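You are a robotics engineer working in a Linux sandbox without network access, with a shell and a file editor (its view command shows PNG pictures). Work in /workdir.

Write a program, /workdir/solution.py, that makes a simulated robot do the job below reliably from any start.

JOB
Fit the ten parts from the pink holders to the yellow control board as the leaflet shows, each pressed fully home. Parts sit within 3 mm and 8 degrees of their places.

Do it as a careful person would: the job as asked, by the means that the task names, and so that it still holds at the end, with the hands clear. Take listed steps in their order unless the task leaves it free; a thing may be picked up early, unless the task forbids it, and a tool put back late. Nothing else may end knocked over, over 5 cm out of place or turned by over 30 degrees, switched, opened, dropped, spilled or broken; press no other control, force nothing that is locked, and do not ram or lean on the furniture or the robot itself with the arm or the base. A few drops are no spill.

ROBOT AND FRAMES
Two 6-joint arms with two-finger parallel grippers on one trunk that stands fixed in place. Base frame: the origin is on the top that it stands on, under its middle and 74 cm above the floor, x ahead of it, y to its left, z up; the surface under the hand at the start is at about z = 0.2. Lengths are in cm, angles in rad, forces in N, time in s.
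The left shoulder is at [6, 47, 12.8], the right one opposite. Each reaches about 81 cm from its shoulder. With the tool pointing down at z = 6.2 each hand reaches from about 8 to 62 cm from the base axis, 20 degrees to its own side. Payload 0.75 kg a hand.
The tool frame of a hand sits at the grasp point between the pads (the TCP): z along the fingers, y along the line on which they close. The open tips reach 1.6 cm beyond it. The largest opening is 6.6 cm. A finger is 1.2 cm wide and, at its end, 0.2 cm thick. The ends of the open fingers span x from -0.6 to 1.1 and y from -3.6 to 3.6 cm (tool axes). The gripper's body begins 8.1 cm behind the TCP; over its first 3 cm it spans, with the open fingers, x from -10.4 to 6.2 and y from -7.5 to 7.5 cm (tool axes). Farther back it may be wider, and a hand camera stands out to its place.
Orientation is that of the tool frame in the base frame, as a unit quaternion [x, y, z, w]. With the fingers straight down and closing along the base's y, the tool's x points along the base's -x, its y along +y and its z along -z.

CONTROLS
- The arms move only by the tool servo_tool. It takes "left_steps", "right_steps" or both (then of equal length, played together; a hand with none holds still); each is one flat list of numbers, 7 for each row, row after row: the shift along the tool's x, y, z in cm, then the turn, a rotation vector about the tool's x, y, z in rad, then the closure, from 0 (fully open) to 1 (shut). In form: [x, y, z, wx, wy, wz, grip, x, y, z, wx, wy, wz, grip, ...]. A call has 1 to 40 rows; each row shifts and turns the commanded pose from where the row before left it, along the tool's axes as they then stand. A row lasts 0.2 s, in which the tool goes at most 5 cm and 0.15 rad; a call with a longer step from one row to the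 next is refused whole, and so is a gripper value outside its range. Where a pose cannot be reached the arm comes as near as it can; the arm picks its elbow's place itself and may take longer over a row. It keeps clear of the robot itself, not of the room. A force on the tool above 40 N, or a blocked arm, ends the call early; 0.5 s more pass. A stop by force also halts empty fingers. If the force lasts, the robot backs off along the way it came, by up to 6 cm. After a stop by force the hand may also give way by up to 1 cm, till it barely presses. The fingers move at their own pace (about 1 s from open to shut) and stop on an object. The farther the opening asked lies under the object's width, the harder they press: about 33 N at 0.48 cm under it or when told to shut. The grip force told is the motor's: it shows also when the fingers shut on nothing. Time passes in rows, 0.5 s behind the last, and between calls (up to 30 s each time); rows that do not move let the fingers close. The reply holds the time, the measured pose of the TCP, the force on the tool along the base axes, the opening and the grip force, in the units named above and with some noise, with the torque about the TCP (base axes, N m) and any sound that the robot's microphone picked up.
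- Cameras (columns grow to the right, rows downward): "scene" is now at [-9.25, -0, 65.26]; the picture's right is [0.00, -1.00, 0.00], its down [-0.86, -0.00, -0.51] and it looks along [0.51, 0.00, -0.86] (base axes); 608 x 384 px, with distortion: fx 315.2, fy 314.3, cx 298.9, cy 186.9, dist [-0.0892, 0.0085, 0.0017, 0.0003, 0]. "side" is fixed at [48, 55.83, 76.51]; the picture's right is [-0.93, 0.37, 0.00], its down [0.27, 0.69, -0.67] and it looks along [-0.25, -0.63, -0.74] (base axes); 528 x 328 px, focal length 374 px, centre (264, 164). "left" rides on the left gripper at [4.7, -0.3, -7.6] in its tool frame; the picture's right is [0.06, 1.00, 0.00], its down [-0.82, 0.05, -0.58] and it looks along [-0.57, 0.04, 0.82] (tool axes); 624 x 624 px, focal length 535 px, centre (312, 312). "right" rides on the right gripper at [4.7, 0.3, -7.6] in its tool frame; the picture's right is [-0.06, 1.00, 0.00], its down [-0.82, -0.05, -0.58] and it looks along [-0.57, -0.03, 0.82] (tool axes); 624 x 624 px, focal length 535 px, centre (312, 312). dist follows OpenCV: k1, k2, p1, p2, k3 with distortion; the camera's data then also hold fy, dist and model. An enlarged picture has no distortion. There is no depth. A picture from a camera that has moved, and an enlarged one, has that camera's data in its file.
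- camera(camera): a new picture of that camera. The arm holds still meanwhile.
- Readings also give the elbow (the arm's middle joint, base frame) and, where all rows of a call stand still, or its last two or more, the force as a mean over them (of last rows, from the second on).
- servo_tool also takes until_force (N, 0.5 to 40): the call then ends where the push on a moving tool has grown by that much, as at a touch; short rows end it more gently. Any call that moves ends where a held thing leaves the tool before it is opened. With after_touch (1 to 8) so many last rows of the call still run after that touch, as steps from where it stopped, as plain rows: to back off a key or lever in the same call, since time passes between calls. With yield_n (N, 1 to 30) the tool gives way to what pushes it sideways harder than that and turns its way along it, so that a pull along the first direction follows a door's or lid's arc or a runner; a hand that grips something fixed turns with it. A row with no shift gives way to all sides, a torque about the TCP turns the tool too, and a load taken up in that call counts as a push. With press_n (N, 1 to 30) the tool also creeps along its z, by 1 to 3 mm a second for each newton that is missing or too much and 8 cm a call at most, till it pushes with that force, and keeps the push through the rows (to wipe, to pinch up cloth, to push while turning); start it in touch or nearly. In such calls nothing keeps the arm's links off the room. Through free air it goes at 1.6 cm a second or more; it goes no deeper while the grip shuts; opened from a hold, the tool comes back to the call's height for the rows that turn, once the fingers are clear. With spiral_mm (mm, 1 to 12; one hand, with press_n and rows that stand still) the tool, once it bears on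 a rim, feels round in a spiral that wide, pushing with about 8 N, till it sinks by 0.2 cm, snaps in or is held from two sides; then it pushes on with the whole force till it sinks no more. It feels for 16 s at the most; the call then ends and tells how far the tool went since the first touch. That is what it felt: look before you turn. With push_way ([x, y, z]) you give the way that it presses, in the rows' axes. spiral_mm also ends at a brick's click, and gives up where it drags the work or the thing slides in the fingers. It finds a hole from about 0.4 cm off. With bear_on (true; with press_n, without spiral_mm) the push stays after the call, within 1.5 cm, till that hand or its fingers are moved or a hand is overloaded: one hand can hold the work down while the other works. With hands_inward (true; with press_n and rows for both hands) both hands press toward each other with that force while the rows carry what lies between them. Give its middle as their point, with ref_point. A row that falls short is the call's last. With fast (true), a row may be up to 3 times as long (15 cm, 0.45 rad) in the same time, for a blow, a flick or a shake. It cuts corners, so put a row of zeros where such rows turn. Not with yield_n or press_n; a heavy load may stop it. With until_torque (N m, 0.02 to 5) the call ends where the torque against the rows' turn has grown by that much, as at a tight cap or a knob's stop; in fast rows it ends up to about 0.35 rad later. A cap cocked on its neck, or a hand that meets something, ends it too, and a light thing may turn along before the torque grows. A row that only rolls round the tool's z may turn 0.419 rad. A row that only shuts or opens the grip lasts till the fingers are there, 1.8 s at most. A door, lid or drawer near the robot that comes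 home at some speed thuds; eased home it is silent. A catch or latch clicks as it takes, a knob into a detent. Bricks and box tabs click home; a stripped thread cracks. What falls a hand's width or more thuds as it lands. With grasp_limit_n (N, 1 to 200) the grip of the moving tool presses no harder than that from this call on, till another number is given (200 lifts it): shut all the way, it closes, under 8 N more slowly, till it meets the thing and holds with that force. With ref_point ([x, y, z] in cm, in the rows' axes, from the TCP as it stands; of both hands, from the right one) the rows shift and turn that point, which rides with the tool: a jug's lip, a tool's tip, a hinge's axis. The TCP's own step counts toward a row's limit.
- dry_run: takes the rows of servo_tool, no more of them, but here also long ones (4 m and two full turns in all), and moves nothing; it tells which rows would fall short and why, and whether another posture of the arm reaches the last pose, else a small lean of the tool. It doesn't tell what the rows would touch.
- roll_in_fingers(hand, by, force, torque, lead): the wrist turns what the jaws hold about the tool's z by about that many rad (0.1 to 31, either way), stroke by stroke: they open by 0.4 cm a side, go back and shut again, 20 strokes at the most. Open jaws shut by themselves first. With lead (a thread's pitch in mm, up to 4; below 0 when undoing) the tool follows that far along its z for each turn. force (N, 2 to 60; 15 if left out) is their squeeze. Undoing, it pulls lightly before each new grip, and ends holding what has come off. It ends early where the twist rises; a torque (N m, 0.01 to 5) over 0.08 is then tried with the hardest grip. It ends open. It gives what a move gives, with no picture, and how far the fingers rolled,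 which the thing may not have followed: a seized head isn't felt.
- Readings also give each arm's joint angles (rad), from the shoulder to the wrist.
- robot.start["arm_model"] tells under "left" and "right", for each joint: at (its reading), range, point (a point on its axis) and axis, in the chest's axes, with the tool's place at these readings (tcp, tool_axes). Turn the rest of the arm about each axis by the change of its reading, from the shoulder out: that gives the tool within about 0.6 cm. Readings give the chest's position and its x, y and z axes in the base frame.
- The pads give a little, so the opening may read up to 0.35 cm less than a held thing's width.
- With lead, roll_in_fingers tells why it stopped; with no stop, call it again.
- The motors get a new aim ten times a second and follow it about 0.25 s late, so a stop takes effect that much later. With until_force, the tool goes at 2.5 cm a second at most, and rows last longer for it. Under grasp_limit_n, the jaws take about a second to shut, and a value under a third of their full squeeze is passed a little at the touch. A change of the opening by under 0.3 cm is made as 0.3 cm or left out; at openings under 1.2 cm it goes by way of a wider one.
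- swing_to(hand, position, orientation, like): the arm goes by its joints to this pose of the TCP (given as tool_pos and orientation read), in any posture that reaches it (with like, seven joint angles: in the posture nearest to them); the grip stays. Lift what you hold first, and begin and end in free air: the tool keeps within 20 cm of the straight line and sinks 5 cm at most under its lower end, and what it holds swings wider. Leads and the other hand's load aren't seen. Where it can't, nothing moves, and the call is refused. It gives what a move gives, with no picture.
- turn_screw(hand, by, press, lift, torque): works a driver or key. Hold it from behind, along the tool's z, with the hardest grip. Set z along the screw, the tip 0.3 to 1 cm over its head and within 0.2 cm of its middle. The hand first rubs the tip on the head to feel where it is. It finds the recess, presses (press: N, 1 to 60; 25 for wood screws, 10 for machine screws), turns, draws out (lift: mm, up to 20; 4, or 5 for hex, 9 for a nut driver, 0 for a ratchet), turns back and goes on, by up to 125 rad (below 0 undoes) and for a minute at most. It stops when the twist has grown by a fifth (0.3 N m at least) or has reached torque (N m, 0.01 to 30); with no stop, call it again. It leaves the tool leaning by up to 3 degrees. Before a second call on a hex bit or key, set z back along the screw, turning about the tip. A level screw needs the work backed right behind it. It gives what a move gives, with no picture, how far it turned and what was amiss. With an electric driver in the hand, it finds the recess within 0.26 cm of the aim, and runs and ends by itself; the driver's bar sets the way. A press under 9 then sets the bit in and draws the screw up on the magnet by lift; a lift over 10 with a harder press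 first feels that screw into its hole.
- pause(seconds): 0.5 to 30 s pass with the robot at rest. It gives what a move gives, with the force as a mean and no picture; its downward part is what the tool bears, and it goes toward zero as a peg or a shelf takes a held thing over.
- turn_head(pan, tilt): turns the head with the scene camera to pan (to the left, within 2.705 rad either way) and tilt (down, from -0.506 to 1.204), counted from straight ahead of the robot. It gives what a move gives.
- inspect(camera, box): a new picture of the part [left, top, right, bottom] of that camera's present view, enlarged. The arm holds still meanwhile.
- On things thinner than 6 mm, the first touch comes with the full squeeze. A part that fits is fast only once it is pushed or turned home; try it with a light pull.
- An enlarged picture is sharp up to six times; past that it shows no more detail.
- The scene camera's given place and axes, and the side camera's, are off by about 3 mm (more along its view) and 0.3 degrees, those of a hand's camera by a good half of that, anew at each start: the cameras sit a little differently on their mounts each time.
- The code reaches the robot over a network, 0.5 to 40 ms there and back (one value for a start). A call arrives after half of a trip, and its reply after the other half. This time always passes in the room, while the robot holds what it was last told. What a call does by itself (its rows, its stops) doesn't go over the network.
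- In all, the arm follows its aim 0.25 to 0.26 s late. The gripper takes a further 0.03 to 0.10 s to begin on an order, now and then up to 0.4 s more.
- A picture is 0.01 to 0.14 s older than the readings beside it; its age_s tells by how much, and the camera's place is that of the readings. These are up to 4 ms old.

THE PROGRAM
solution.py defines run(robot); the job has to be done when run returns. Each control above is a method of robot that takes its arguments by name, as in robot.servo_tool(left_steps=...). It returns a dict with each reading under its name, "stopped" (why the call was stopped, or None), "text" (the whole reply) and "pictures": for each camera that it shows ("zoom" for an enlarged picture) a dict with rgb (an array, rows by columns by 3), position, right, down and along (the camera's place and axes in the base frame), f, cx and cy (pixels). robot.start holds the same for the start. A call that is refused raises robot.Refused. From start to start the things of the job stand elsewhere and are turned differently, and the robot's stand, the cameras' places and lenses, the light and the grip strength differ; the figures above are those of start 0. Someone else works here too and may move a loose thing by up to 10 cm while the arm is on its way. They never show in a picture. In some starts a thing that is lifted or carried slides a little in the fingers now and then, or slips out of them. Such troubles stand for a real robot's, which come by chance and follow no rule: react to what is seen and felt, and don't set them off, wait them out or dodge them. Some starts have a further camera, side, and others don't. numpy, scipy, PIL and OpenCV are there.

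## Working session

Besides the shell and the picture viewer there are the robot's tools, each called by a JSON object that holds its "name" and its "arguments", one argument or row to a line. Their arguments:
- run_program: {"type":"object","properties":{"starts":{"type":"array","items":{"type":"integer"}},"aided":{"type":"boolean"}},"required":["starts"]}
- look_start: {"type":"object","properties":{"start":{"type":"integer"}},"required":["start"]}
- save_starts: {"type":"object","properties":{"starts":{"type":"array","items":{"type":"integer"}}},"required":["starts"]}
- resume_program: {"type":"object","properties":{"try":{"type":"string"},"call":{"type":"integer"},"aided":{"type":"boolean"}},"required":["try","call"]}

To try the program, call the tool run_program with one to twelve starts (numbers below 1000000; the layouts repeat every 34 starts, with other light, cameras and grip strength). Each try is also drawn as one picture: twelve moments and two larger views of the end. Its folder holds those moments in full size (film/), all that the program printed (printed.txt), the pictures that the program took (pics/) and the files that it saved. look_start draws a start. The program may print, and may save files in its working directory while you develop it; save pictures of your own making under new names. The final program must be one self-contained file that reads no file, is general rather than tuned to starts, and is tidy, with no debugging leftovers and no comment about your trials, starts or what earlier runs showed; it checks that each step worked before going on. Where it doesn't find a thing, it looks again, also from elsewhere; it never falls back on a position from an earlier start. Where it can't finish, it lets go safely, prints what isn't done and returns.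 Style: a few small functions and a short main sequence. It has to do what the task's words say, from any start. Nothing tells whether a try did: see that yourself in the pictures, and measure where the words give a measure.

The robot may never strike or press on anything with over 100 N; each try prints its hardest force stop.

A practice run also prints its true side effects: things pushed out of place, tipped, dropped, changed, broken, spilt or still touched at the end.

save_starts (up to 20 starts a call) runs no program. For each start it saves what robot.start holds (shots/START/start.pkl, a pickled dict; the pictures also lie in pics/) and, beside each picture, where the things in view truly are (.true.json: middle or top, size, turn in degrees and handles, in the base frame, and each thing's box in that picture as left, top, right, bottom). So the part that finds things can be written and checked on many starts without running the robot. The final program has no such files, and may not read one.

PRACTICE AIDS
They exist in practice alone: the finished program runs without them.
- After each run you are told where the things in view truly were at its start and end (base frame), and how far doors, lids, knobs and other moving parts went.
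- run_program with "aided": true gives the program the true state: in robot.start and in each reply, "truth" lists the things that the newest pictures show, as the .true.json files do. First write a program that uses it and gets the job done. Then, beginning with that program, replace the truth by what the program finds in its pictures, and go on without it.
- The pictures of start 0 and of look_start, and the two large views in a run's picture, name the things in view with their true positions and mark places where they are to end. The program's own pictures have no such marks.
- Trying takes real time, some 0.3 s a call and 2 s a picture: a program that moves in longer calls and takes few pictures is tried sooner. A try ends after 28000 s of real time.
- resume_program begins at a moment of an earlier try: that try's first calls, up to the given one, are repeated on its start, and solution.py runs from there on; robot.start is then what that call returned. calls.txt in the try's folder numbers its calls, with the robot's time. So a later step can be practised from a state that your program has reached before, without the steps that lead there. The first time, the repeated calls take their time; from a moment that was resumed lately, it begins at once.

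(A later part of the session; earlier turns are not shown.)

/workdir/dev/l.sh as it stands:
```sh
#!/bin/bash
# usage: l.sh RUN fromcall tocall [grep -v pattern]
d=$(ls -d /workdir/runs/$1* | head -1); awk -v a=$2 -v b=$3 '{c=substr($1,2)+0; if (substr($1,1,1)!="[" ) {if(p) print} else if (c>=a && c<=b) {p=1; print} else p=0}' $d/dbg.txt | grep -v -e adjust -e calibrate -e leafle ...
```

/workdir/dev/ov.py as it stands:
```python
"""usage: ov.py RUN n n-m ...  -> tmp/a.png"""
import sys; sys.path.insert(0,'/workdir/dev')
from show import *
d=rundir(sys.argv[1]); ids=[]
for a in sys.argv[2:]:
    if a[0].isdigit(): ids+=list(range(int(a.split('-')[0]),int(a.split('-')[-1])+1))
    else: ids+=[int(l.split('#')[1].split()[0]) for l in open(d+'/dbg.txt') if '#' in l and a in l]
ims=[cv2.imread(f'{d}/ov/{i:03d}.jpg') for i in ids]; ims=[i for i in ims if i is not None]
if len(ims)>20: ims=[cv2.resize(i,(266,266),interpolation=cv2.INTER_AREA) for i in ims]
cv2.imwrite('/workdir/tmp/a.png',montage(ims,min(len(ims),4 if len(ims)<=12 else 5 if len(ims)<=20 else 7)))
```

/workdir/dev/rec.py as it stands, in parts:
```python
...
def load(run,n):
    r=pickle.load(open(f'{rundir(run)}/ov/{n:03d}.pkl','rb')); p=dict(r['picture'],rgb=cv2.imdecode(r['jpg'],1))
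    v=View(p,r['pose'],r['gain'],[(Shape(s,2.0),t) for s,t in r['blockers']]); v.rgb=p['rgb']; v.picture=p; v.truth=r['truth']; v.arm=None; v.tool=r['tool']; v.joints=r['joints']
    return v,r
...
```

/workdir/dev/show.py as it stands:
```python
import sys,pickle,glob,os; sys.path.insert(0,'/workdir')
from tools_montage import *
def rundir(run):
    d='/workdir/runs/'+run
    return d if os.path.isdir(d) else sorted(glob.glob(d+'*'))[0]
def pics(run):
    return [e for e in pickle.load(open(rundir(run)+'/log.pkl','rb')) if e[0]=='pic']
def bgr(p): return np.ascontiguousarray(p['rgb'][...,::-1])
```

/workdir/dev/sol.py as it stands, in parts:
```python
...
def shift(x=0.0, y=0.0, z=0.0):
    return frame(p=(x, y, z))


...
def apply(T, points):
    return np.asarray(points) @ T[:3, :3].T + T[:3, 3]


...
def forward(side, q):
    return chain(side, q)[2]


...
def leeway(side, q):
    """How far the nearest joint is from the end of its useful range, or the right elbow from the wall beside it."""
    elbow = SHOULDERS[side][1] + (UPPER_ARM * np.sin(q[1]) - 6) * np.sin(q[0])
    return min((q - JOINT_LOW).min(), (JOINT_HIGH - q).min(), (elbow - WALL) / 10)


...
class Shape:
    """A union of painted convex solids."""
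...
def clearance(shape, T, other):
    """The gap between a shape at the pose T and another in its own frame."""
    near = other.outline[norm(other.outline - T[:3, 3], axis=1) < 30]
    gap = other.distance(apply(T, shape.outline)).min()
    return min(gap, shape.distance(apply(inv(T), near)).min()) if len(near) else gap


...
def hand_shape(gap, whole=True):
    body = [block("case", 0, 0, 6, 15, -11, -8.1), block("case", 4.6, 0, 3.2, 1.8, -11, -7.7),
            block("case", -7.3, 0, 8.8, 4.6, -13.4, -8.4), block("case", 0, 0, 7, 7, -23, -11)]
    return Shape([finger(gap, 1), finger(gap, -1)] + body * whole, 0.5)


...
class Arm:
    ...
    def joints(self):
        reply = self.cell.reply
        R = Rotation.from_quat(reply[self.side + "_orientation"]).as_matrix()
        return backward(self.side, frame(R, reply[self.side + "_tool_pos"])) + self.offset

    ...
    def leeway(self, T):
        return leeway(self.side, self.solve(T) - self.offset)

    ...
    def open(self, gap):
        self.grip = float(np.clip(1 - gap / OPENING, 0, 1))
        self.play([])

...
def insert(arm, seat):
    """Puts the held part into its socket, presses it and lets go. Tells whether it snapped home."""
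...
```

```bash
cd /workdir/dev; cat > t_hit.py <<'E'
import sys,pickle,numpy as np
sys.path.insert(0,'/workdir/dev')
from sol import *
np.set_printoptions(precision=2,suppress=True,linewidth=160)
run,plan,gap=sys.argv[1],sys.argv[2],float(sys.argv[3])
d=pickle.load(open(f'/workdir/runs/{run}/plan{int(plan):04d}.pkl','rb'))
J={int(l.split()[0]):np.array(l.split()[1:],float) for l in open(f'/workdir/runs/{run}/joints.txt')}
print('board',d['board'][:3,3],'part',d['T'][:3,3])
for c in map(int,sys.argv[4:]):
    r=J[c]; side='left' if r[0] else 'right'; off,base=d['arms'][side]
    T=shift(*base)@forward(side,r[7:13]+off)
    h=hand_shape(gap)
    gs=[(clearance(h,T,Shape([s],0.3)),s[0],s[1].mean(0)) for s in d['world']]
    print(c,side,T[:3,3],T[:3,2],'F',r[13:],'low',apply(T,h.corners)[:,2].min().round(2),[(round(float(g),2),n,m) for g,n,m in sorted(gs,key=lambda x:x[0])[:2]])
E
ls ../runs/034_start62 | grep plan | head -5; python3 t_hit.py 034_start62 120 4.3 125 127 128 129 130;  python3 t_hit.py 034_start62 147 4.3 152 154 155 156 157; python3 t_hit.py 034_start62 174 4.3 179 181 182 183 184
```

```text
plan0120.pkl
plan0147.pkl
plan0174.pkl
plan0201.pkl
plan0314.pkl
board [32.77 -7.69  2.56] part [24.3  -1.8   0.62]
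125 right [23.79 -3.08  4.75] [ 0.21  0.13 -0.97] F [-1.2   1.7   3.8  -0.09 -0.03 -0.09] low 2.59 [(0.84, 'mint', array([28.17, -0.09,  3.06])), (0.92, 'yellow', array([32.77, -7.69,  2.48]))]
127 right [23.99 -2.85  3.66] [ 0.21  0.14 -0.97] F [ -6.7  -11.6   18.3   -0.31  -0.34  -0.41] low 1.5 [(0.04, 'yellow', array([32.77, -7.69,  2.48])), (0.61, 'mint', array([28.17, -0.09,  3.06]))]
128 right [24.01 -2.83  3.68] [ 0.2   0.14 -0.97] F [ -9.8  -17.3   25.8   -0.36  -0.5   -0.49] low 1.52 [(0.04, 'yellow', array([32.77, -7.69,  2.48])), (0.59, 'mint', array([28.17, -0.09,  3.06]))]
129 right [24.03 -2.84  3.68] [ 0.2   0.15 -0.97] F [-10.1  -17.6   32.4   -0.4   -0.73  -0.68] low 1.51 [(0.04, 'yellow', array([32.77, -7.69,  2.48])), (0.57, 'mint', array([28.17, -0.09,  3.06]))]
130 right [24.05 -2.75  3.72] [ 0.2   0.15 -0.97] F [ 0.9   4.2   1.4  -0.04  0.03  0.02] low 1.54 [(0.09, 'yellow', array([32.77, -7.69,  2.48])), (0.53, 'mint', array([28.17, -0.09,  3.06]))]
board [32.77 -7.69  2.56] part [24.31 -1.78  0.59]
152 right [23.59 -2.68  4.54] [ 0.29 -0.07 -0.95] F [-0.1   2.2   2.4  -0.08  0.03 -0.04] low 2.3 [(0.83, 'yellow', array([32.77, -7.69,  2.48])), (0.86, 'mint', array([28.17, -0.09,  3.06]))]
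154 right [23.93 -2.74  3.74] [ 0.28 -0.05 -0.96] F [-5.2  -6.   18.2  -0.02 -0.33 -0.32] low 1.52 [(0.04, 'yellow', array([32.77, -7.69,  2.48])), (0.53, 'mint', array([28.17, -0.09,  3.06]))]
155 right [23.95 -2.74  3.73] [ 0.28 -0.04 -0.96] F [-8.   -9.2  23.5   0.14 -0.22 -0.19] low 1.5 [(0.04, 'yellow', array([32.77, -7.69,  2.48])), (0.51, 'mint', array([28.17, -0.09,  3.06]))]
156 right [23.96 -2.76  3.71] [ 0.29 -0.04 -0.96] F [ -9.   -12.2   28.4    0.37  -0.43  -0.07] low 1.46 [(0.03, 'yellow', array([32.77, -7.69,  2.48])), (0.49, 'mint', array([28.17, -0.09,  3.06]))]
157 right [23.97 -2.76  3.71] [ 0.29 -0.04 -0.96] F [-12.   -19.    30.1    0.03  -0.46  -0.26] low 1.46 [(0.03, 'yellow', array([32.77, -7.69,  2.48])), (0.49, 'mint', array([28.17, -0.09,  3.06]))]
board [32.77 -7.69  2.56] part [24.23 -1.81  0.6 ]
179 left [23.38 -2.83  4.57] [ 0.3  -0.06 -0.95] F [-1.5   8.2   1.    0.08  0.06  0.  ] low 2.31 [(0.88, 'yellow', array([32.77, -7.69,  2.48])), (1.07, 'mint', array([28.17, -0.09,  3.06]))]
181 left [23.7  -3.01  3.57] [ 0.29 -0.04 -0.96] F [-8.4  18.6  14.5   0.1  -0.34  0.37] low 1.32 [(-0.04, 'yellow', array([32.77, -7.69,  2.48])), (0.76, 'mint', array([28.17, -0.09,  3.06]))]
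182 left [23.69 -3.01  3.57] [ 0.29 -0.04 -0.96] F [-8.2 12.  19.6  0.3 -0.4  0.4] low 1.33 [(-0.04, 'yellow', array([32.77, -7.69,  2.48])), (0.76, 'mint', array([28.17, -0.09,  3.06]))]
183 left [23.69 -3.02  3.57] [ 0.29 -0.04 -0.96] F [-10.3   14.8   25.     0.76  -0.43   0.55] low 1.33 [(-0.04, 'yellow', array([32.77, -7.69,  2.48])), (0.76, 'mint', array([28.17, -0.09,  3.06]))]
184 left [23.68 -3.03  3.58] [ 0.29 -0.04 -0.96] F [-13.5   23.9   28.5    0.6   -0.48   0.55] low 1.34 [(-0.03, 'yellow', array([32.77, -7.69,  2.48])), (0.77, 'mint', array([28.17, -0.09,  3.06]))]
```

```bash
cd /workdir; W=140 dev/l.sh 034_start62 925 953 | tail -12; echo; W=140 dev/l.sh 034_start64 300 334 | tail -12; echo; W=140 dev/l.sh 034_start85 800 830 | tail -12; grep -n "def trouble" -A8 dev/dbg.py
```

```text
939 push 17 [-2.2, -3.9, 18.9] [28.08 -5.61 2.83] False
940 push 22 [0.2, 0.7, 25.2] [28.09 -5.61 2.82] False
941 push 26 [1.0, 1.7, 30.1] [28.09 -5.62 2.81] False
942 push 30 [-0.5, -1.5, 30.7] [28.1 -5.62 2.79] False
943 push 34 [-1.5, -0.7, 33.1] [28.09 -5.61 2.67] False
944 push 34 [1.0, 2.4, 34.4] [28.09 -5.62 2.67]
947 #293 two grey plug 0.85 true [27.6, -4.8, 4.2] err [0.57 -0.7 -0.14] yaw 0 tilt 1/0
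947 #294 two grey plug 0.71 true [27.6, -4.8, 4.2] err [0.57 -0.7 -0.14] yaw 0 tilt 1/0
947 MEASURE 0.78 0 0.37 [0.04 -0. -0.14 0. 0.03 0.01] off [-0.01 0.02 -0.75] [1.17 0.41 0.45]
951 #295 STANDING grey plug 0.05 0.88 [0. -0. 0.05 -0. -0.01 0. ] 17.37
951 #296 STANDING grey plug 0.05 0.84 [0. -0. 0.05 -0. -0.01 0. ] 17.08
951 SETBACK no clear way for the left arm

321 #111 two orange fuse 0.72 true [26.8, -5.5, 5.1] err [0.68 0.05 -0.16] yaw -0 tilt 1/3
321 MEASURE 0.75 0 0.50 [-0.07 0.03 -0.03 -0.02 -0.03 0. ] off [0.01 -0.06 -0.71] [1.33 -0.18 -0.38]
321 DIVE2 0.71
322 push 17 [-0.6, 1.1, 18.9] [27.37 -5.48 3.2 ] False
323 push 22 [1.9, 4.6, 27.0] [27.41 -5.51 3.07] False
324 push 26 [-1.0, -1.4, 28.0] [27.42 -5.51 3.05] False
325 REPLY right None ['heard: snap']
325 push 30 [-3.2, -1.6, 27.8] [27.39 -5.48 2.68] True
326 push 30 [-1.2, -0.6, 30.0] [27.38 -5.45 2.63]
331 #112 STANDING orange fuse 0.05 0.72 [-0. -0.02 0.05 0.01 -0. 0. ] 8.77
331 #113 STANDING orange fuse 0.05 0.81 [-0. -0.02 0.05 0.01 -0. 0. ] 11.11
332 SETBACK no clear way for the left arm

816 DIVE [0 0] 5 [0.11 -0.05 -0.13] 0.22 [-0.4, -0.9, 6.9]
819 #274 two grey plug 0.81 true [27.5, -4.8, 4.6] err [0.07 -0.57 -0.18] yaw 1 tilt 1/1
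819 #275 two grey plug 0.67 true [27.5, -4.8, 4.6] err [0.07 -0.57 -0.18] yaw 1 tilt 1/1
819 MEASURE 0.74 0 0.36 [-0. -0.01 0. 0. -0. 0. ] off [-0.04 -0.03 -0.39] [-0.36 0.88 -0.21]
819 DIVE2 0.39
820 push 17 [1.4, 3.2, 19.9] [27.57 -5.47 3.16] False
821 REPLY right None ['heard: snap']
821 push 22 [1.5, 3.3, 22.2] [27.57 -5.5 2.8 ] True
822 push 22 [-1.3, -3.6, 23.5] [27.57 -5.5 2.8 ]
827 #276 STANDING grey plug 0.07 0.85 [-0. 0. 0.07 -0.01 -0.01 -0. ] 15.83
827 #277 STANDING grey plug 0.07 0.84 [-0. 0. 0.07 -0.01 -0.01 -0. ] 16.36
828 SETBACK no clear way for the left arm
108:def trouble(e):
109-    import traceback
110-    say('SETBACK',e)
111-    if type(e).__name__!='Setback': say('CRASH',traceback.format_exc()); print(traceback.format_exc()[-600:])
112-def stock(cell,chart):
113-    from sol import apply,MAP,MAP_SCALE,on_ray
114-    if SAVE and not cell.fitted and not os.path.exists('tiles.pkl') and not state.get('t',0)>60: mosaic(cell)
115-    bad=[]
116-    for p in cell.parts:
```

```bash
cd /workdir; W=200 dev/l.sh 034_start62 951 975 | head -8; echo; W=200 dev/l.sh 034_start64 332 350 | head; echo; W=200 dev/l.sh 034_start85 828 850 | head; cd dev; cat > t_way.py <<'E'
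import sys,pickle,glob,numpy as np
sys.path.insert(0,'/workdir/dev')
from sol import *
np.set_printoptions(precision=2,suppress=True,linewidth=160)
run,c0=sys.argv[1],int(sys.argv[2])
plans=sorted(glob.glob(f'/workdir/runs/{run}/plan*.pkl')); d=pickle.load(open([p for p in plans if int(p[-8:-4])<c0][-1],'rb'))
rows=[(int(l.split()[0]),np.array(l.split()[1:],float)) for l in open(f'/workdir/runs/{run}/joints.txt')]
for c,r in rows:
    if c0-6<=c<=c0+6:
        side='left' if r[0] else 'right'; off,base=d['arms'][side]
        T=shift(*base)@forward(side,r[7:13]+off); print(c,side,T[:3,3],T[:3,2],r[7:13],round(leeway(side,r[7:13]),2))
E
python3 t_way.py 034_start62 951; python3 t_way.py 034_start64 332; python3 t_way.py 034_start85 828
```

```text
951 #295 STANDING grey plug 0.05 0.88 [0. -0. 0.05 -0. -0.01 0. ] 17.37
951 #296 STANDING grey plug 0.05 0.84 [0. -0. 0.05 -0. -0.01 0. ] 17.08
951 SETBACK no clear way for the left arm
972 stock {'display': (45.6, -27.3, 1.2), 'grey plug': (28.4, -5.5, 3.9), 'knob': (47.5, -22.2, 1.0)} [] 6
972 CK part7_972 call 961
972 plans [('left', 1.4), ('right', 1.2)]
975 #304 examine grey plug 0.85 [15.75 6.71 5.92 5.68 4.7 ] true [27.6, -4.8, 4.2] err [0.55 -0.59 -0.3 ] yaw -0 tilt 3/0

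332 SETBACK no clear way for the left arm
344 stock {'controller card': (28.1, -22.5, 3.2), 'display': (39.7, 0.4, 1.2), 'relay K2': (20.6, 26.9, 1.5), 'relay K1': (42.1, 14.3, 1.5), 'grey plug': (29.2, 26.9, 1.0), 'green plug': (19.6, -9.0, 
344 CK part3_344 call 339
344 plans [('left', 4.7)]
347 #115 examine relay K1 0.83 [19.97 18.97 18.25 17.36 5.77] true [41.5, 14.3, 1.5] err [0.69 0.03 -0.14] yaw -92 tilt 90/90
349 #116 track relay K1 0.85 [-5.63 -6.99 -3.12] true [41.5, 14.3, 1.5] err [0.8 0.07 -0.12] yaw -83 tilt 90/90
349 #117 track relay K1 0.85 [-7.28 -7.75 -2.06] true [41.5, 14.3, 1.5] err [0.7 0.04 -0.16] yaw 93 tilt 90/90
349 #118 track relay K1 0.85 [-7.28 -7.75 -2.06] true [41.5, 14.3, 1.5] err [0.8 0.07 -0.11] yaw -65 tilt 90/90
349 verdict [0.85 0.85] [18.98 20.16]
349 hue relay K1 -138.15

828 SETBACK no clear way for the left arm
839 stock {'display': (21.9, -29.8, 1.0), 'knob': (43.0, -2.1, 1.0)} [] 7
839 CK part8_839 call 835
839 plans [('right', 1.7)]
842 #278 examine display 0.87 [32.43 29.59 6.59 5.28 5.09] true [22.0, -29.3, 1.1] err [-0.04 -0.58 -0.39] yaw -1 tilt 41/40
844 #279 track display 0.83 [-2.48] true [22.0, -29.3, 1.1] err [-0.26 -0.29 -0.62] yaw 1 tilt 42/40
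844 #280 track display 0.87 [-5.12] true [22.0, -29.3, 1.1] err [-0.02 -0.58 -0.45] yaw -1 tilt 41/40
844 #281 track display 0.85 [-5.12] true [22.0, -29.3, 1.1] err [-0.21 -0.34 -0.53] yaw 0 tilt 42/40
844 verdict [0.87 0.85] [33.08 35.44]
844 hue display 5.30
945 right [28.11 -5.44  6.21] [ 0.02 -0.06 -1.  ] [ 1.14  0.71  1.19 -0.08  1.28  2.73] 0.23
948 right [28.15 -5.46  6.22] [ 0.03 -0.06 -1.  ] [ 1.14  0.71  1.19 -0.08  1.28  2.73] 0.23
949 right [27.94 -5.45 10.17] [ 0.02 -0.07 -1.  ] [ 1.14  0.68  1.11 -0.08  1.4   2.73] 0.23
952 left [12.1  -6.19 13.24] [ 0.42 -0.   -0.91] [-1.62  0.84  0.78  0.48  1.58 -1.57] 0.48
953 left [10.51 -6.01 16.69] [ 0.42  0.   -0.91] [-1.65  0.84  0.67  0.48  1.7  -1.55] 0.37
954 left [10.41 -6.05 19.64] [ 0.42  0.01 -0.91] [-1.65  0.87  0.52  0.49  1.82 -1.5 ] 0.22
955 left [24.01 36.03 20.15] [ 0.  0. -1.] [-0.54 -0.3   1.93  0.05  1.55 -0.46] 0.55
956 left [23.97 36.04 20.05] [ 0.  0. -1.] [-0.54 -0.3   1.93  0.05  1.55 -0.46] 0.55
957 right [27.92 -5.34 10.53] [ 0.02 -0.06 -1.  ] [ 1.14  0.67  1.11 -0.08  1.4   2.73] 0.23
326 right [27.5  -5.63  6.87] [-0.02  0.   -1.  ] [ 1.08  0.64  1.28  0.04  1.24 -0.57] 0.69
327 right [27.47 -5.6   6.86] [-0.02  0.   -1.  ] [ 1.08  0.64  1.28  0.04  1.24 -0.57] 0.69
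328 right [27.51 -5.6   6.87] [-0.01  0.   -1.  ] [ 1.08  0.64  1.28  0.04  1.24 -0.57] 0.69
329 right [27.57 -5.59 10.82] [-0.01  0.01 -1.  ] [ 1.08  0.6   1.21  0.04  1.35 -0.57] 0.73
332 right [27.62 -5.6  14.83] [-0.01  0.01 -1.  ] [ 1.08  0.57  1.12  0.04  1.46 -0.57] 0.64
333 left [11.77 -6.11 13.48] [ 0.42 -0.01 -0.91] [-1.63  0.85  0.76  0.42  1.57 -1.7 ] 0.46
334 left [10.09 -6.04 16.98] [ 0.42 -0.01 -0.91] [-1.66  0.86  0.63  0.42  1.69 -1.68] 0.33
335 left [10.07 -6.05 19.84] [ 0.42 -0.01 -0.91] [-1.66  0.88  0.49  0.43  1.8  -1.63] 0.19
336 left [24.11 35.84 20.17] [ 0. -0. -1.] [-0.56 -0.3   1.93 -0.01  1.52 -0.61] 0.58
337 left [24.07 35.89 20.09] [ 0. -0. -1.] [-0.55 -0.3   1.94 -0.01  1.52 -0.61] 0.58
338 right [ 29.88 -36.03  20.14] [ 0. -0. -1.] [ 0.43 -0.13  1.8   0.02  1.48  0.35] 0.21
822 right [27.5  -5.42  6.14] [ 0.02 -0.04 -1.  ] [ 1.12  0.71  1.2  -0.07  1.28  2.74] 0.22
823 right [27.5  -5.41  6.13] [ 0.02 -0.04 -1.  ] [ 1.12  0.71  1.2  -0.07  1.28  2.74] 0.22
824 right [27.45 -5.5   6.11] [ 0.01 -0.04 -1.  ] [ 1.12  0.71  1.2  -0.07  1.28  2.74] 0.22
825 right [27.46 -5.53  9.88] [ 0.01 -0.05 -1.  ] [ 1.12  0.68  1.12 -0.07  1.4   2.74] 0.22
828 right [27.4  -5.64 13.63] [ 0.01 -0.06 -1.  ] [ 1.12  0.65  1.03 -0.07  1.52  2.74] 0.22
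829 left [11.97 -5.91 13.2 ] [ 0.43 -0.   -0.9 ] [-1.58  0.8   0.85  0.34  1.53 -1.64] 0.53
830 left [10.36 -5.84 16.8 ] [ 0.43 -0.   -0.9 ] [-1.61  0.8   0.73  0.34  1.66 -1.62] 0.43
831 left [10.27 -5.78 19.77] [ 0.42 -0.   -0.91] [-1.61  0.81  0.61  0.34  1.75 -1.57] 0.31
832 left [23.97 35.94 19.97] [ 0. -0. -1.] [-0.47 -0.31  1.94 -0.11  1.52 -0.49] 0.58
833 left [23.96 35.95 19.97] [ 0. -0. -1.] [-0.47 -0.31  1.94 -0.11  1.52 -0.49] 0.58
834 right [ 29.95 -36.02  20.01] [ 0.  0. -1.] [ 0.46 -0.09  1.77 -0.03  1.48  0.48] 0.24
```

```bash
cd /workdir; cat runs/03[34]*/dbg.txt | grep ' push ' | awk '{for(i=1;i<=NF;i++) if($i=="push") f=$(i+1); if($NF=="True") t[f]++; if($NF=="True"||$NF=="False") n[f]++} END{for(k in n) print k,n[k],t[k]}' | sort -n; grep -h -A1 'passed its limit' runs/034*/dbg.txt | cut -c1-330 | sed 's/(the readings.*measured one//' | head -40
```

```text
17 245 31
20 35 4
22 214 67
26 68 29
27 98 46
28 12 7
30 39 14
32 37 19
33 15 1
34 24 1
35 5 
36 17 2
[913 1480s 2458r395] REPLY right stopped in row 4 (right hand): the force on the tool passed its limit at 40 N  []
[913 1480s 2458r395] push 34 [-1.9, -1.1, -0.7] [22.29 -6.03  2.9 ] False
--
[558 831s 1422r219] REPLY right stopped in row 2 (right hand): the force on the tool passed its limit at 41 N  []
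[558 831s 1422r219] push 33 [-0.9, -1.4, 1.1] [ 31.75 -13.14   7.02]
--
[796 1196s 2123r297] REPLY right stopped in row 4 (right hand): the force on the tool passed its limit at 40 N  []
[796 1196s 2123r297] push 34 [-2.1, -2.6, -2.3] [22.46 -6.27  2.88] False
--
[130 166s 463r81] REPLY right stopped in row 3 (right hand): the force on the tool passed its limit at 42 N  []
[130 166s 463r81] SETBACK the right arm met something
--
[185 293s 713r150] REPLY left stopped in row 1 (left hand): the force on the tool passed its limit at 40 N  []
[193 302s 722r151] holder [33.87 13.78  0.2 ] -179.90 (10.999999046325684, 16.0)
--
[1176 1899s 2983r560] REPLY left stopped in row 2 (left hand): the force on the tool passed its limit at 40 N  []
[1176 1899s 2983r560] push 34 [1.5, -1.2, 1.4] [22.98  0.18  2.88]
--
[1200 1934s 3013r562] REPLY left stopped in row 4 (left hand): the force on the tool passed its limit at 40 N  []
[1200 1934s 3013r562] push 33 [-0.3, -0.6, 0.0] [22.82  0.32  5.32] False
--
[646 941s 1729r256] REPLY right stopped in row 2 (right hand): the force on the tool passed its limit at 41 N  []
[646 941s 1729r256] push 33 [1.1, 2.4, 1.1] [ 36.62 -13.37   6.99]
--
[895 1295s 2255r329] REPLY right stopped in row 4 (right hand): the force on the tool passed its limit at 40 N  []
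[895 1295s 2255r329] push 30 [-0.7, -0.2, -0.1] [ 27.55 -11.51   3.02] False
--
[950 1485s 2606r431] REPLY right stopped in row 4 (right hand): the force on the tool passed its limit at 42 N  []
[950 1485s 2606r431] push 34 [-2.0, -4.6, -1.0] [22.45 -5.97  3.32] False
```

```bash
cd /workdir; grep -h SETBACK runs/034*/dbg.txt | sed 's/^\[[^]]*\] //' | sort | uniq -c | sort -rn; W=150 dev/l.sh 034_start63 150 292 'seat \|two \|track' | tail -42
```

```text
      6 SETBACK the grey plug has to be taken anew from the table
      4 SETBACK the relay K1 has to be taken anew from the table
      3 SETBACK the green plug has to be taken anew from the table
      3 SETBACK no clear way for the left arm
      2 SETBACK the right arm met something
      2 SETBACK the orange fuse has to be taken anew from the table
      2 SETBACK the left arm met something
      2 SETBACK the green fuse has to be taken anew from the table
      1 SETBACK the relay K2 has to be taken anew from the table
      1 SETBACK the relay K1 is not where it seemed to be
      1 SETBACK the red fuse is not where it seemed to be
      1 SETBACK the red fuse has to be taken anew from the table
      1 SETBACK the orange fuse has slipped out
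      1 SETBACK the green fuse does not go in
      1 SETBACK the display is not where it seemed to be
      1 SETBACK the display has to be taken anew from the table
      1 SETBACK the controller card is not where it seemed to be
      1 SETBACK missed the red fuse
      1 SETBACK missed the green plug
      1 SETBACK missed the green fuse
154 MEASURE 0.76 0 0.38 [-0.01 0. -0. -0. -0. 0. ] off [0.18 -0.05 1.2 ] [0.09 -0.17 -0.3 ]
166 MEASURE 0.77 0 0.38 [-0.01 0.04 -0.02 -0.03 -0.01 -0.01] off [0.07 -0.12 -0. ] [-0.42 -2.1 0.29]
166 DIVE [0 0] 2 [0.01 -0.03 -0.02] 0.00 [4.1, 8.6, 7.0]
169 MEASURE 0.76 0 0.39 [-0.02 0.01 0.02 -0.01 -0.01 -0. ] off [-0.34 -0.02 0.83] [-0.86 -0. 0.51]
181 MEASURE 0.77 0 0.38 [0.01 0. -0.01 -0. 0.01 -0. ] off [0.08 0.02 -0.01] [0.8 -0.14 0.51]
181 DIVE [0 0] 2 [0.01 0.07 0.3 ] 0.01 [0.6, 3.9, 5.1]
184 MEASURE 0.76 0 0.39 [0. -0.01 0. 0.01 -0. -0. ] off [0.15 -0.15 0.33] [-0.49 0.3 0.03]
199 MEASURE 0.77 0 0.38 [0.01 0.01 -0.01 -0. 0.01 0. ] off [0.02 0.01 -0.02] [0.61 -0.16 0.05]
199 DIVE [0 0] 3 [0.01 0. -0.15] 0.02 [0.5, 2.7, 11.4]
202 MEASURE 0.75 0 0.39 [0. -0. -0.01 0. -0.01 0. ] off [0.07 -0.12 0.81] [-0.71 0.06 -0.15]
211 MEASURE 0.77 0 0.38 [-0.01 0. 0. -0. 0. -0. ] off [0.07 -0.04 -0.01] [0.08 -0.02 0.07]
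211 DIVE [0.07 0. ] 1 [0.01 0.05 -0.08] 0.01 [0.6, 4.9, 4.3]
214 MEASURE 0.76 0 0.38 [0. -0. -0. 0. 0. 0.] off [0.04 -0.16 0.49] [-0.33 0.2 -0.02]
232 MEASURE 0.77 0 0.38 [-0.01 0. 0. -0. -0.01 -0. ] off [0.02 0.01 -0.03] [-0.43 0.21 0.15]
232 DIVE [-0.07 0. ] 4 [0.03 -0.06 -0.12] 0.03 [-0.8, 1.8, 11.7]
235 MEASURE 0.77 0 0.38 [0.01 -0. -0.01 0. -0. 0. ] off [0.13 0.11 0.63] [-0.51 -0.03 0.39]
253 MEASURE 0.75 0 0.39 [0. -0.01 0.01 0. 0. -0. ] off [0.14 0.11 -0.03] [0.41 0.18 -0.34]
253 DIVE [0. 0.07] 4 [0.1 -0.02 -0.01] 0.03 [-0.5, -0.2, 9.6]
256 MEASURE 0.75 0 0.38 [0. -0. 0. -0. 0. -0.] off [0.15 0.11 -0.03] [0.46 0.2 -0.51]
256 DIVE2 0.03
259 MEASURE 0.76 0 0.39 [-0.01 0. -0.02 -0. -0. 0. ] off [-0.09 -0.28 0.6 ] [-0.56 0.01 -0.18]
277 MEASURE 0.78 0 0.37 [-0.01 0. 0.01 -0. -0. -0. ] off [0.06 -0.15 -0.01] [-0.15 -0.15 -0.36]
277 DIVE [0. -0.07] 4 [0.04 -0.01 0.07] 0.01 [-2.5, -1.0, 3.4]
280 MEASURE 0.77 0 0.38 [0. -0. -0.01 0. -0. 0. ] off [-0.1 -0.16 0.57] [-0.39 0.34 0.16]
289 MEASURE 0.77 0 0.38 [0. 0. 0.01 -0. 0.01 -0. ] off [0.04 -0.01 -0.01] [0.31 0.13 -0.08]
289 DIVE [0 0] 1 [0.04 -0.01 -0.15] 0.01 [0.9, 0.6, 11.9]
289 SETBACK the green fuse does not go in
292 PUT DOWN green fuse [12.02 0.53 4.15] [-0. -0.15 -0.99] [-0.05 0.09 0.99]
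```

```bash
cd /workdir; W=150 dev/l.sh 034_start63 100 345 'seat ' | grep -v -e MEASURE -e stock | awk 'NR<14 || /^(199|232|289|29[0-9]|3[0-9][0-9]) /' | cut -c1-150 | head -60; grep -n "def error" -A16 dev/dbg.py
```

```text
111 CK part0_111 call 107
111 plans [('left', 6.2), ('right', 12.2)]
114 #52 examine green fuse 0.85 [17.03 1.49 -3.05 -3.1 -3.17] true [35.8, 10.9, 0.9] err [0.29 -0.17 -0.28] yaw 1 tilt 94/88
116 #53 track green fuse 0.86 [] true [35.8, 10.9, 0.9] err [0.19 -0.07 -0.24] yaw -0 tilt 88/88
116 #54 track green fuse 0.84 [] true [35.8, 10.9, 0.9] err [0.26 -0.14 -0.23] yaw 0 tilt 88/88
116 #55 track green fuse 0.86 [] true [35.8, 10.9, 0.9] err [0.18 -0.06 -0.21] yaw -0 tilt 88/88
116 verdict [0.84 0.86] [17.08 17.99]
116 hue green fuse 124.90
116 plans [('left', 6.1), ('right', 11.8)]
116 pick left 6.06 2.90 3.60 [-0.99 0. 0.16] [1.56 0. 0.06]
120 #56 track green fuse 0.82 [] true [35.8, 10.9, 0.9] err [0.2 -0.05 -0.3 ] yaw -0 tilt 88/88
122 #57 track green fuse 0.77 [] true [35.8, 10.9, 0.9] err [0.23 -0.1 -0.25] yaw -0 tilt 88/88
123 grasp [-0.1 -0.06 -0. 0. -0. -0.01]
199 #76 two green fuse 0.77 true [26.6, 5.9, 5.8] err [0.45 -0.22 -0.16] yaw -0 tilt 1/5
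199 #77 two green fuse 0.78 true [26.6, 5.9, 5.8] err [0.45 -0.22 -0.16] yaw -0 tilt 1/5
199 DIVE [0 0] 3 [0.01 0. -0.15] 0.02 [0.5, 2.7, 11.4]
232 #84 two green fuse 0.78 true [26.7, 5.9, 5.8] err [0.36 -0.19 -0.17] yaw -0 tilt 0/5
232 #85 two green fuse 0.77 true [26.7, 5.9, 5.8] err [0.36 -0.19 -0.17] yaw -0 tilt 0/5
232 DIVE [-0.07 0. ] 4 [0.03 -0.06 -0.12] 0.03 [-0.8, 1.8, 11.7]
289 #98 two green fuse 0.78 true [26.7, 5.8, 5.8] err [0.38 -0.13 -0.16] yaw -0 tilt 0/5
289 #99 two green fuse 0.76 true [26.7, 5.8, 5.8] err [0.38 -0.13 -0.16] yaw -0 tilt 0/5
289 DIVE [0 0] 1 [0.04 -0.01 -0.15] 0.01 [0.9, 0.6, 11.9]
289 SETBACK the green fuse does not go in
292 PUT DOWN green fuse [12.02 0.53 4.15] [-0. -0.15 -0.99] [-0.05 0.09 0.99]
311 CK part0_311 call 300
311 plans [('left', 4.7), ('right', 2.8)]
314 #107 examine green fuse 0.76 [18.37 6.98 -1.32 -1.44 -1.88] true [10.9, 0.2, 0.4] err [0.18 0.13 0.07] yaw -0 tilt 90/88
317 #108 track green fuse 0.74 [] true [10.9, 0.2, 0.4] err [0.35 0.03 0.05] yaw -1 tilt 92/88
317 #109 track green fuse 0.77 [] true [10.9, 0.2, 0.4] err [0.17 0.12 0.04] yaw -0 tilt 90/88
317 #110 track green fuse 0.76 [] true [10.9, 0.2, 0.4] err [0.35 0.03 0.03] yaw -1 tilt 90/88
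317 verdict [0.77 0.76] [18.66 15.41]
317 hue green fuse 128.83
317 plans [('left', 4.6), ('right', 2.9)]
317 pick right 2.88 2.90 4.30 [-1. 0. -0.] [1.39 0. 0.82]
321 #111 track green fuse 0.74 [] true [10.9, 0.2, 0.4] err [0.18 0.05 0.09] yaw -1 tilt 90/88
323 #112 track green fuse 0.80 [] true [10.9, 0.2, 0.4] err [0.12 0.05 0.03] yaw -1 tilt 89/88
324 grasp [-0.1 0.02 0.01 -0. -0. -0. ]
325 gap 2.83 2.90
328 #113 track green fuse 0.78 [] true [10.7, -0.2, 6.9] err [0.3 0.03 -0.06] yaw -1 tilt 88/87
328 held [-0.95 -0.03 1.47] 2.83
328 meeting 1.31 0.87 [0. 0. -1.] [0. -0.25 2.8 ] [15. 0. 9.]
331 #114 track green fuse 0.83 [] true [15.3, 0.0, 9.1] err [0.11 0.09 -0.08] yaw -1 tilt 64/63
331 held [-0.96 -0.03 1.49] 2.83
335 #115 track green fuse 0.84 [] true [15.2, 0.0, 9.0] err [0.19 -0.09 -0.07] yaw 0 tilt 65/63
337 #116 track green fuse 0.81 [] true [15.2, 0.0, 8.9] err [0.2 -0.13 0.03] yaw 1 tilt 65/63
338 grasp [-0.04 0.01 -0. 0.01 0. -0.01]
339 gap 0.78 0.87
342 #117 track green fuse 0.76 [] true [15.2, -0.1, 9.0] err [0.15 -0.21 -0.06] yaw 2 tilt 65/64
342 held [0.25 -0.02 2.76] 0.78
345 CK hover0_345 call 345
44:def error(view,part,T):
45-    if not view.truth: return ''
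46-    c=T[:3,:3]@part.middle+T[:3,3]; ts=[t for t in view.truth if KEY[part.name] in t['name']]
47-    if not ts: return 'no truth'
48-    t=min(ts,key=lambda t:np.linalg.norm(c-t['centre'])); yaw=np.degrees(np.arctan2(-T[1,1],-T[0,1]))
49-    return f"true {t['centre']} err {c-t['centre']} yaw {(yaw-t['yaw']+180)%360-180:.0f} tilt {np.degrees(np.arccos(np.clip(T[2,2],-1,1))):.0f}/{t['tilt']}"
50-
51-class Proxy:
52-    def __init__(s,robot): s._r=robot; s.start=robot.start; s.Refused=robot.Refused
53-    def __getattr__(s,name):
54-        f=getattr(s._r,name)
55-        def call(**k):
56-            r=f(**k); state['calls']+=1; state['last']=r
57-            if r.get('truth'): state['truth']=r['truth']
58-            return r
59-        return call
60-def checkpoint(cell,tag):
```

```bash
cd /workdir; W=150 dev/l.sh 034_start63 123 154 'seat ' | cut -c1-150; python3 dev/ov.py 034_start63 64 65 76 77 84 85 98 99
```

```text
123 grasp [-0.1 -0.06 -0. 0. -0. -0.01]
124 gap 2.78 2.90
127 #58 track green fuse 0.83 [] true [36.6, 10.9, 7.4] err [0.21 -0.11 -0.34] yaw 0 tilt 84/88
127 held [-0.36 -0.04 1.52] 2.78
127 meeting 2.01 0.87 [0. -0.2 -0.98] [0. 0.58 2.69] [15. 0. 9.]
129 #59 track green fuse 0.79 [] true [15.0, -0.3, 9.2] err [0.04 -0.16 -0.07] yaw -1 tilt 66/69
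129 held [-0.4 -0.04 1.61] 2.78
133 #60 track green fuse 0.89 [] true [14.9, -0.3, 9.0] err [0.13 -0.17 -0.36] yaw -0 tilt 67/69
135 #61 track green fuse 0.81 [] true [14.9, -0.3, 9.0] err [0.11 -0.15 -0.34] yaw -2 tilt 67/69
137 grasp [0.01 0.05 0.12 0. 0.01 -0.01]
138 gap 0.81 0.87
141 #62 track green fuse 0.80 [] true [15.0, -0.2, 9.0] err [0.06 -0.13 -0.37] yaw -1 tilt 66/69
141 held [0.17 -0.04 2.76] 0.78
144 CK hover0_144 call 144
145 #63 track green fuse 0.72 [] true [26.6, 5.7, 8.6] err [0.32 -0.2 -0.24] yaw -0 tilt 0/3
145 held [0.2 -0.03 2.74] 0.78
149 #64 two green fuse 0.75 true [26.6, 5.7, 8.6] err [0.36 -0.14 -0.17] yaw -1 tilt 2/3
149 #65 two green fuse 0.82 true [26.6, 5.7, 8.6] err [0.36 -0.14 -0.17] yaw -1 tilt 2/3
149 MEASURE 0.78 0 0.40 [-0.06 0.02 -0.07 -0.01 -0.04 0. ] off [-0.06 -0.18 2.77] [-1.77 -0.51 -0.27]
154 #66 two green fuse 0.75 true [26.8, 5.8, 7.1] err [0.41 -0.17 -0.25] yaw -1 tilt 0/3
154 #67 two green fuse 0.76 true [26.8, 5.8, 7.1] err [0.41 -0.17 -0.25] yaw -1 tilt 0/3
154 MEASURE 0.76 0 0.38 [-0.01 0. -0. -0. -0. 0. ] off [0.18 -0.05 1.2 ] [0.09 -0.17 -0.3 ]
```

View /workdir/tmp/a.png

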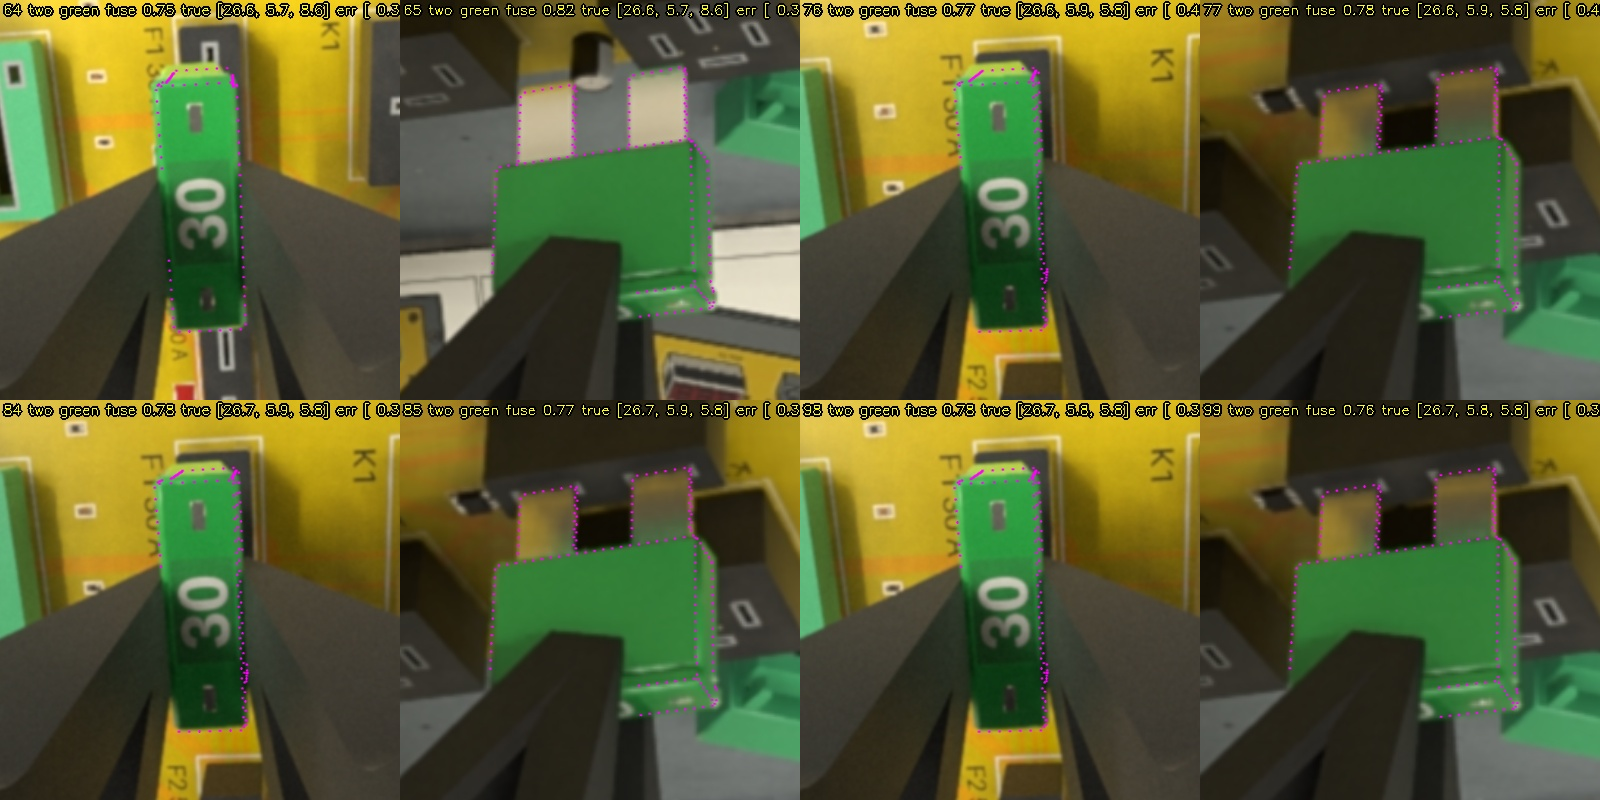

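```bash
cd /workdir; ls runs/034_start63/ov | sed -n 60,66p; python3 - <<'E'
import cv2,glob,numpy as np
fs=[glob.glob(f'/workdir/runs/034_start63/ov/*{n:04d}*')+glob.glob(f'/workdir/runs/034_start63/ov/{n:03d}*') for n in (77,85,99,69,73,81)]
print(fs)
ims=[cv2.imread([x for x in f if 'chart' not in x][0]) for f in fs]
print([i.shape for i in ims])
ims=[cv2.resize(i[:int(i.shape[0]*.45),int(i.shape[1]*.1):int(i.shape[1]*.9)],(800,450),interpolation=cv2.INTER_CUBIC) for i in ims]
ims=[np.clip(i*1.6,0,255).astype('u1') for i in ims]
cv2.imwrite('/workdir/tmp/a.png',np.vstack([np.hstack(ims[k:k+2]) for k in (0,2,4)]))
E
grep -h "two green fuse" runs/034_start63/dbg.txt | sed 's/^\[\([0-9]*\)[^]]*\]/\1/' | awk 'NR%2==0' | cut -c1-120 | sed -n 1,30p; tail -5 runs/034_start63/printed.txt
```

```text
029.pkl
030.jpg
030.pkl
031.jpg
031.pkl
032.jpg
032.pkl
[['/workdir/runs/034_start63/ov/077.pkl', '/workdir/runs/034_start63/ov/077.jpg'], ['/workdir/runs/034_start63/ov/085.jpg', '/workdir/runs/034_start63/ov/085.pkl'], ['/workdir/runs/034_start63/ov/099.pkl', '/workdir/runs/034_start63/ov/099.jpg'], ['/workdir/runs/034_start63/ov/069.jpg', '/workdir/runs/034_start63/ov/069.pkl'], ['/workdir/runs/034_start63/ov/073.pkl', '/workdir/runs/034_start63/ov/073.jpg'], ['/workdir/runs/034_start63/ov/081.jpg', '/workdir/runs/034_start63/ov/081.pkl']]
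149 #65 two green fuse 0.82 true [26.6, 5.7, 8.6] err [ 0.36 -0.14 -0.17] yaw -1 tilt 2/3
154 #67 two green fuse 0.76 true [26.8, 5.8, 7.1] err [ 0.41 -0.17 -0.25] yaw -1 tilt 0/3
166 #69 two green fuse 0.78 true [26.6, 5.8, 5.8] err [ 0.44 -0.22 -0.15] yaw -1 tilt 2/3
169 #71 two green fuse 0.76 true [26.3, 5.9, 6.7] err [ 0.4  -0.21 -0.22] yaw -1 tilt 1/6
181 #73 two green fuse 0.78 true [26.7, 5.9, 5.9] err [ 0.4  -0.22 -0.26] yaw 0 tilt 1/6
184 #75 two green fuse 0.77 true [26.8, 5.7, 6.2] err [ 0.39 -0.15 -0.21] yaw -0 tilt 1/5
199 #77 two green fuse 0.78 true [26.6, 5.9, 5.8] err [ 0.45 -0.22 -0.16] yaw -0 tilt 1/5
202 #79 two green fuse 0.75 true [26.7, 5.8, 6.7] err [ 0.41 -0.22 -0.23] yaw -0 tilt 1/5
211 #81 two green fuse 0.77 true [26.7, 5.8, 5.8] err [ 0.4  -0.16 -0.16] yaw -0 tilt 0/5
214 #83 two green fuse 0.76 true [26.7, 5.7, 6.4] err [ 0.37 -0.16 -0.25] yaw -0 tilt 0/5
232 #85 two green fuse 0.77 true [26.7, 5.9, 5.8] err [ 0.36 -0.19 -0.17] yaw -0 tilt 0/5
235 #87 two green fuse 0.77 true [26.8, 6.0, 6.5] err [ 0.36 -0.19 -0.21] yaw 0 tilt 1/5
253 #89 two green fuse 0.74 true [26.8, 6.0, 5.8] err [ 0.38 -0.21 -0.18] yaw 0 tilt 0/5
256 #91 two green fuse 0.74 true [26.8, 6.0, 5.8] err [ 0.38 -0.21 -0.18] yaw 0 tilt 1/5
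259 #93 two green fuse 0.76 true [26.6, 5.6, 6.5] err [ 0.34 -0.18 -0.24] yaw -0 tilt 1/5
277 #95 two green fuse 0.78 true [26.7, 5.7, 5.8] err [ 0.39 -0.16 -0.16] yaw -1 tilt 0/5
280 #97 two green fuse 0.77 true [26.6, 5.7, 6.4] err [ 0.35 -0.17 -0.18] yaw -0 tilt 1/5
289 #99 two green fuse 0.76 true [26.7, 5.8, 5.8] err [ 0.38 -0.13 -0.16] yaw -0 tilt 0/5
350 #120 two green fuse 0.76 true [26.6, 5.2, 8.0] err [ 0.28 -0.09 -0.16] yaw -1 tilt 3/4
355 #122 two green fuse 0.72 true [26.6, 5.7, 6.9] err [ 0.33 -0.09 -0.15] yaw -0 tilt 0/1
361 #124 two green fuse 0.60 true [26.8, 5.8, 5.4] err [ 0.29 -0.12 -0.14] yaw -0 tilt 1/1
Setback: the grey plug has to be taken anew from the table
Setback: the grey plug has to be taken anew from the table
Setback: the grey plug has to be taken anew from the table
Setback: the grey plug has to be taken anew from the table
All ten parts are fitted.Traceback (most recent call last):
  File "<stdin>", line 5, in <module>
AttributeError: 'NoneType' object has no attribute 'shape'
```

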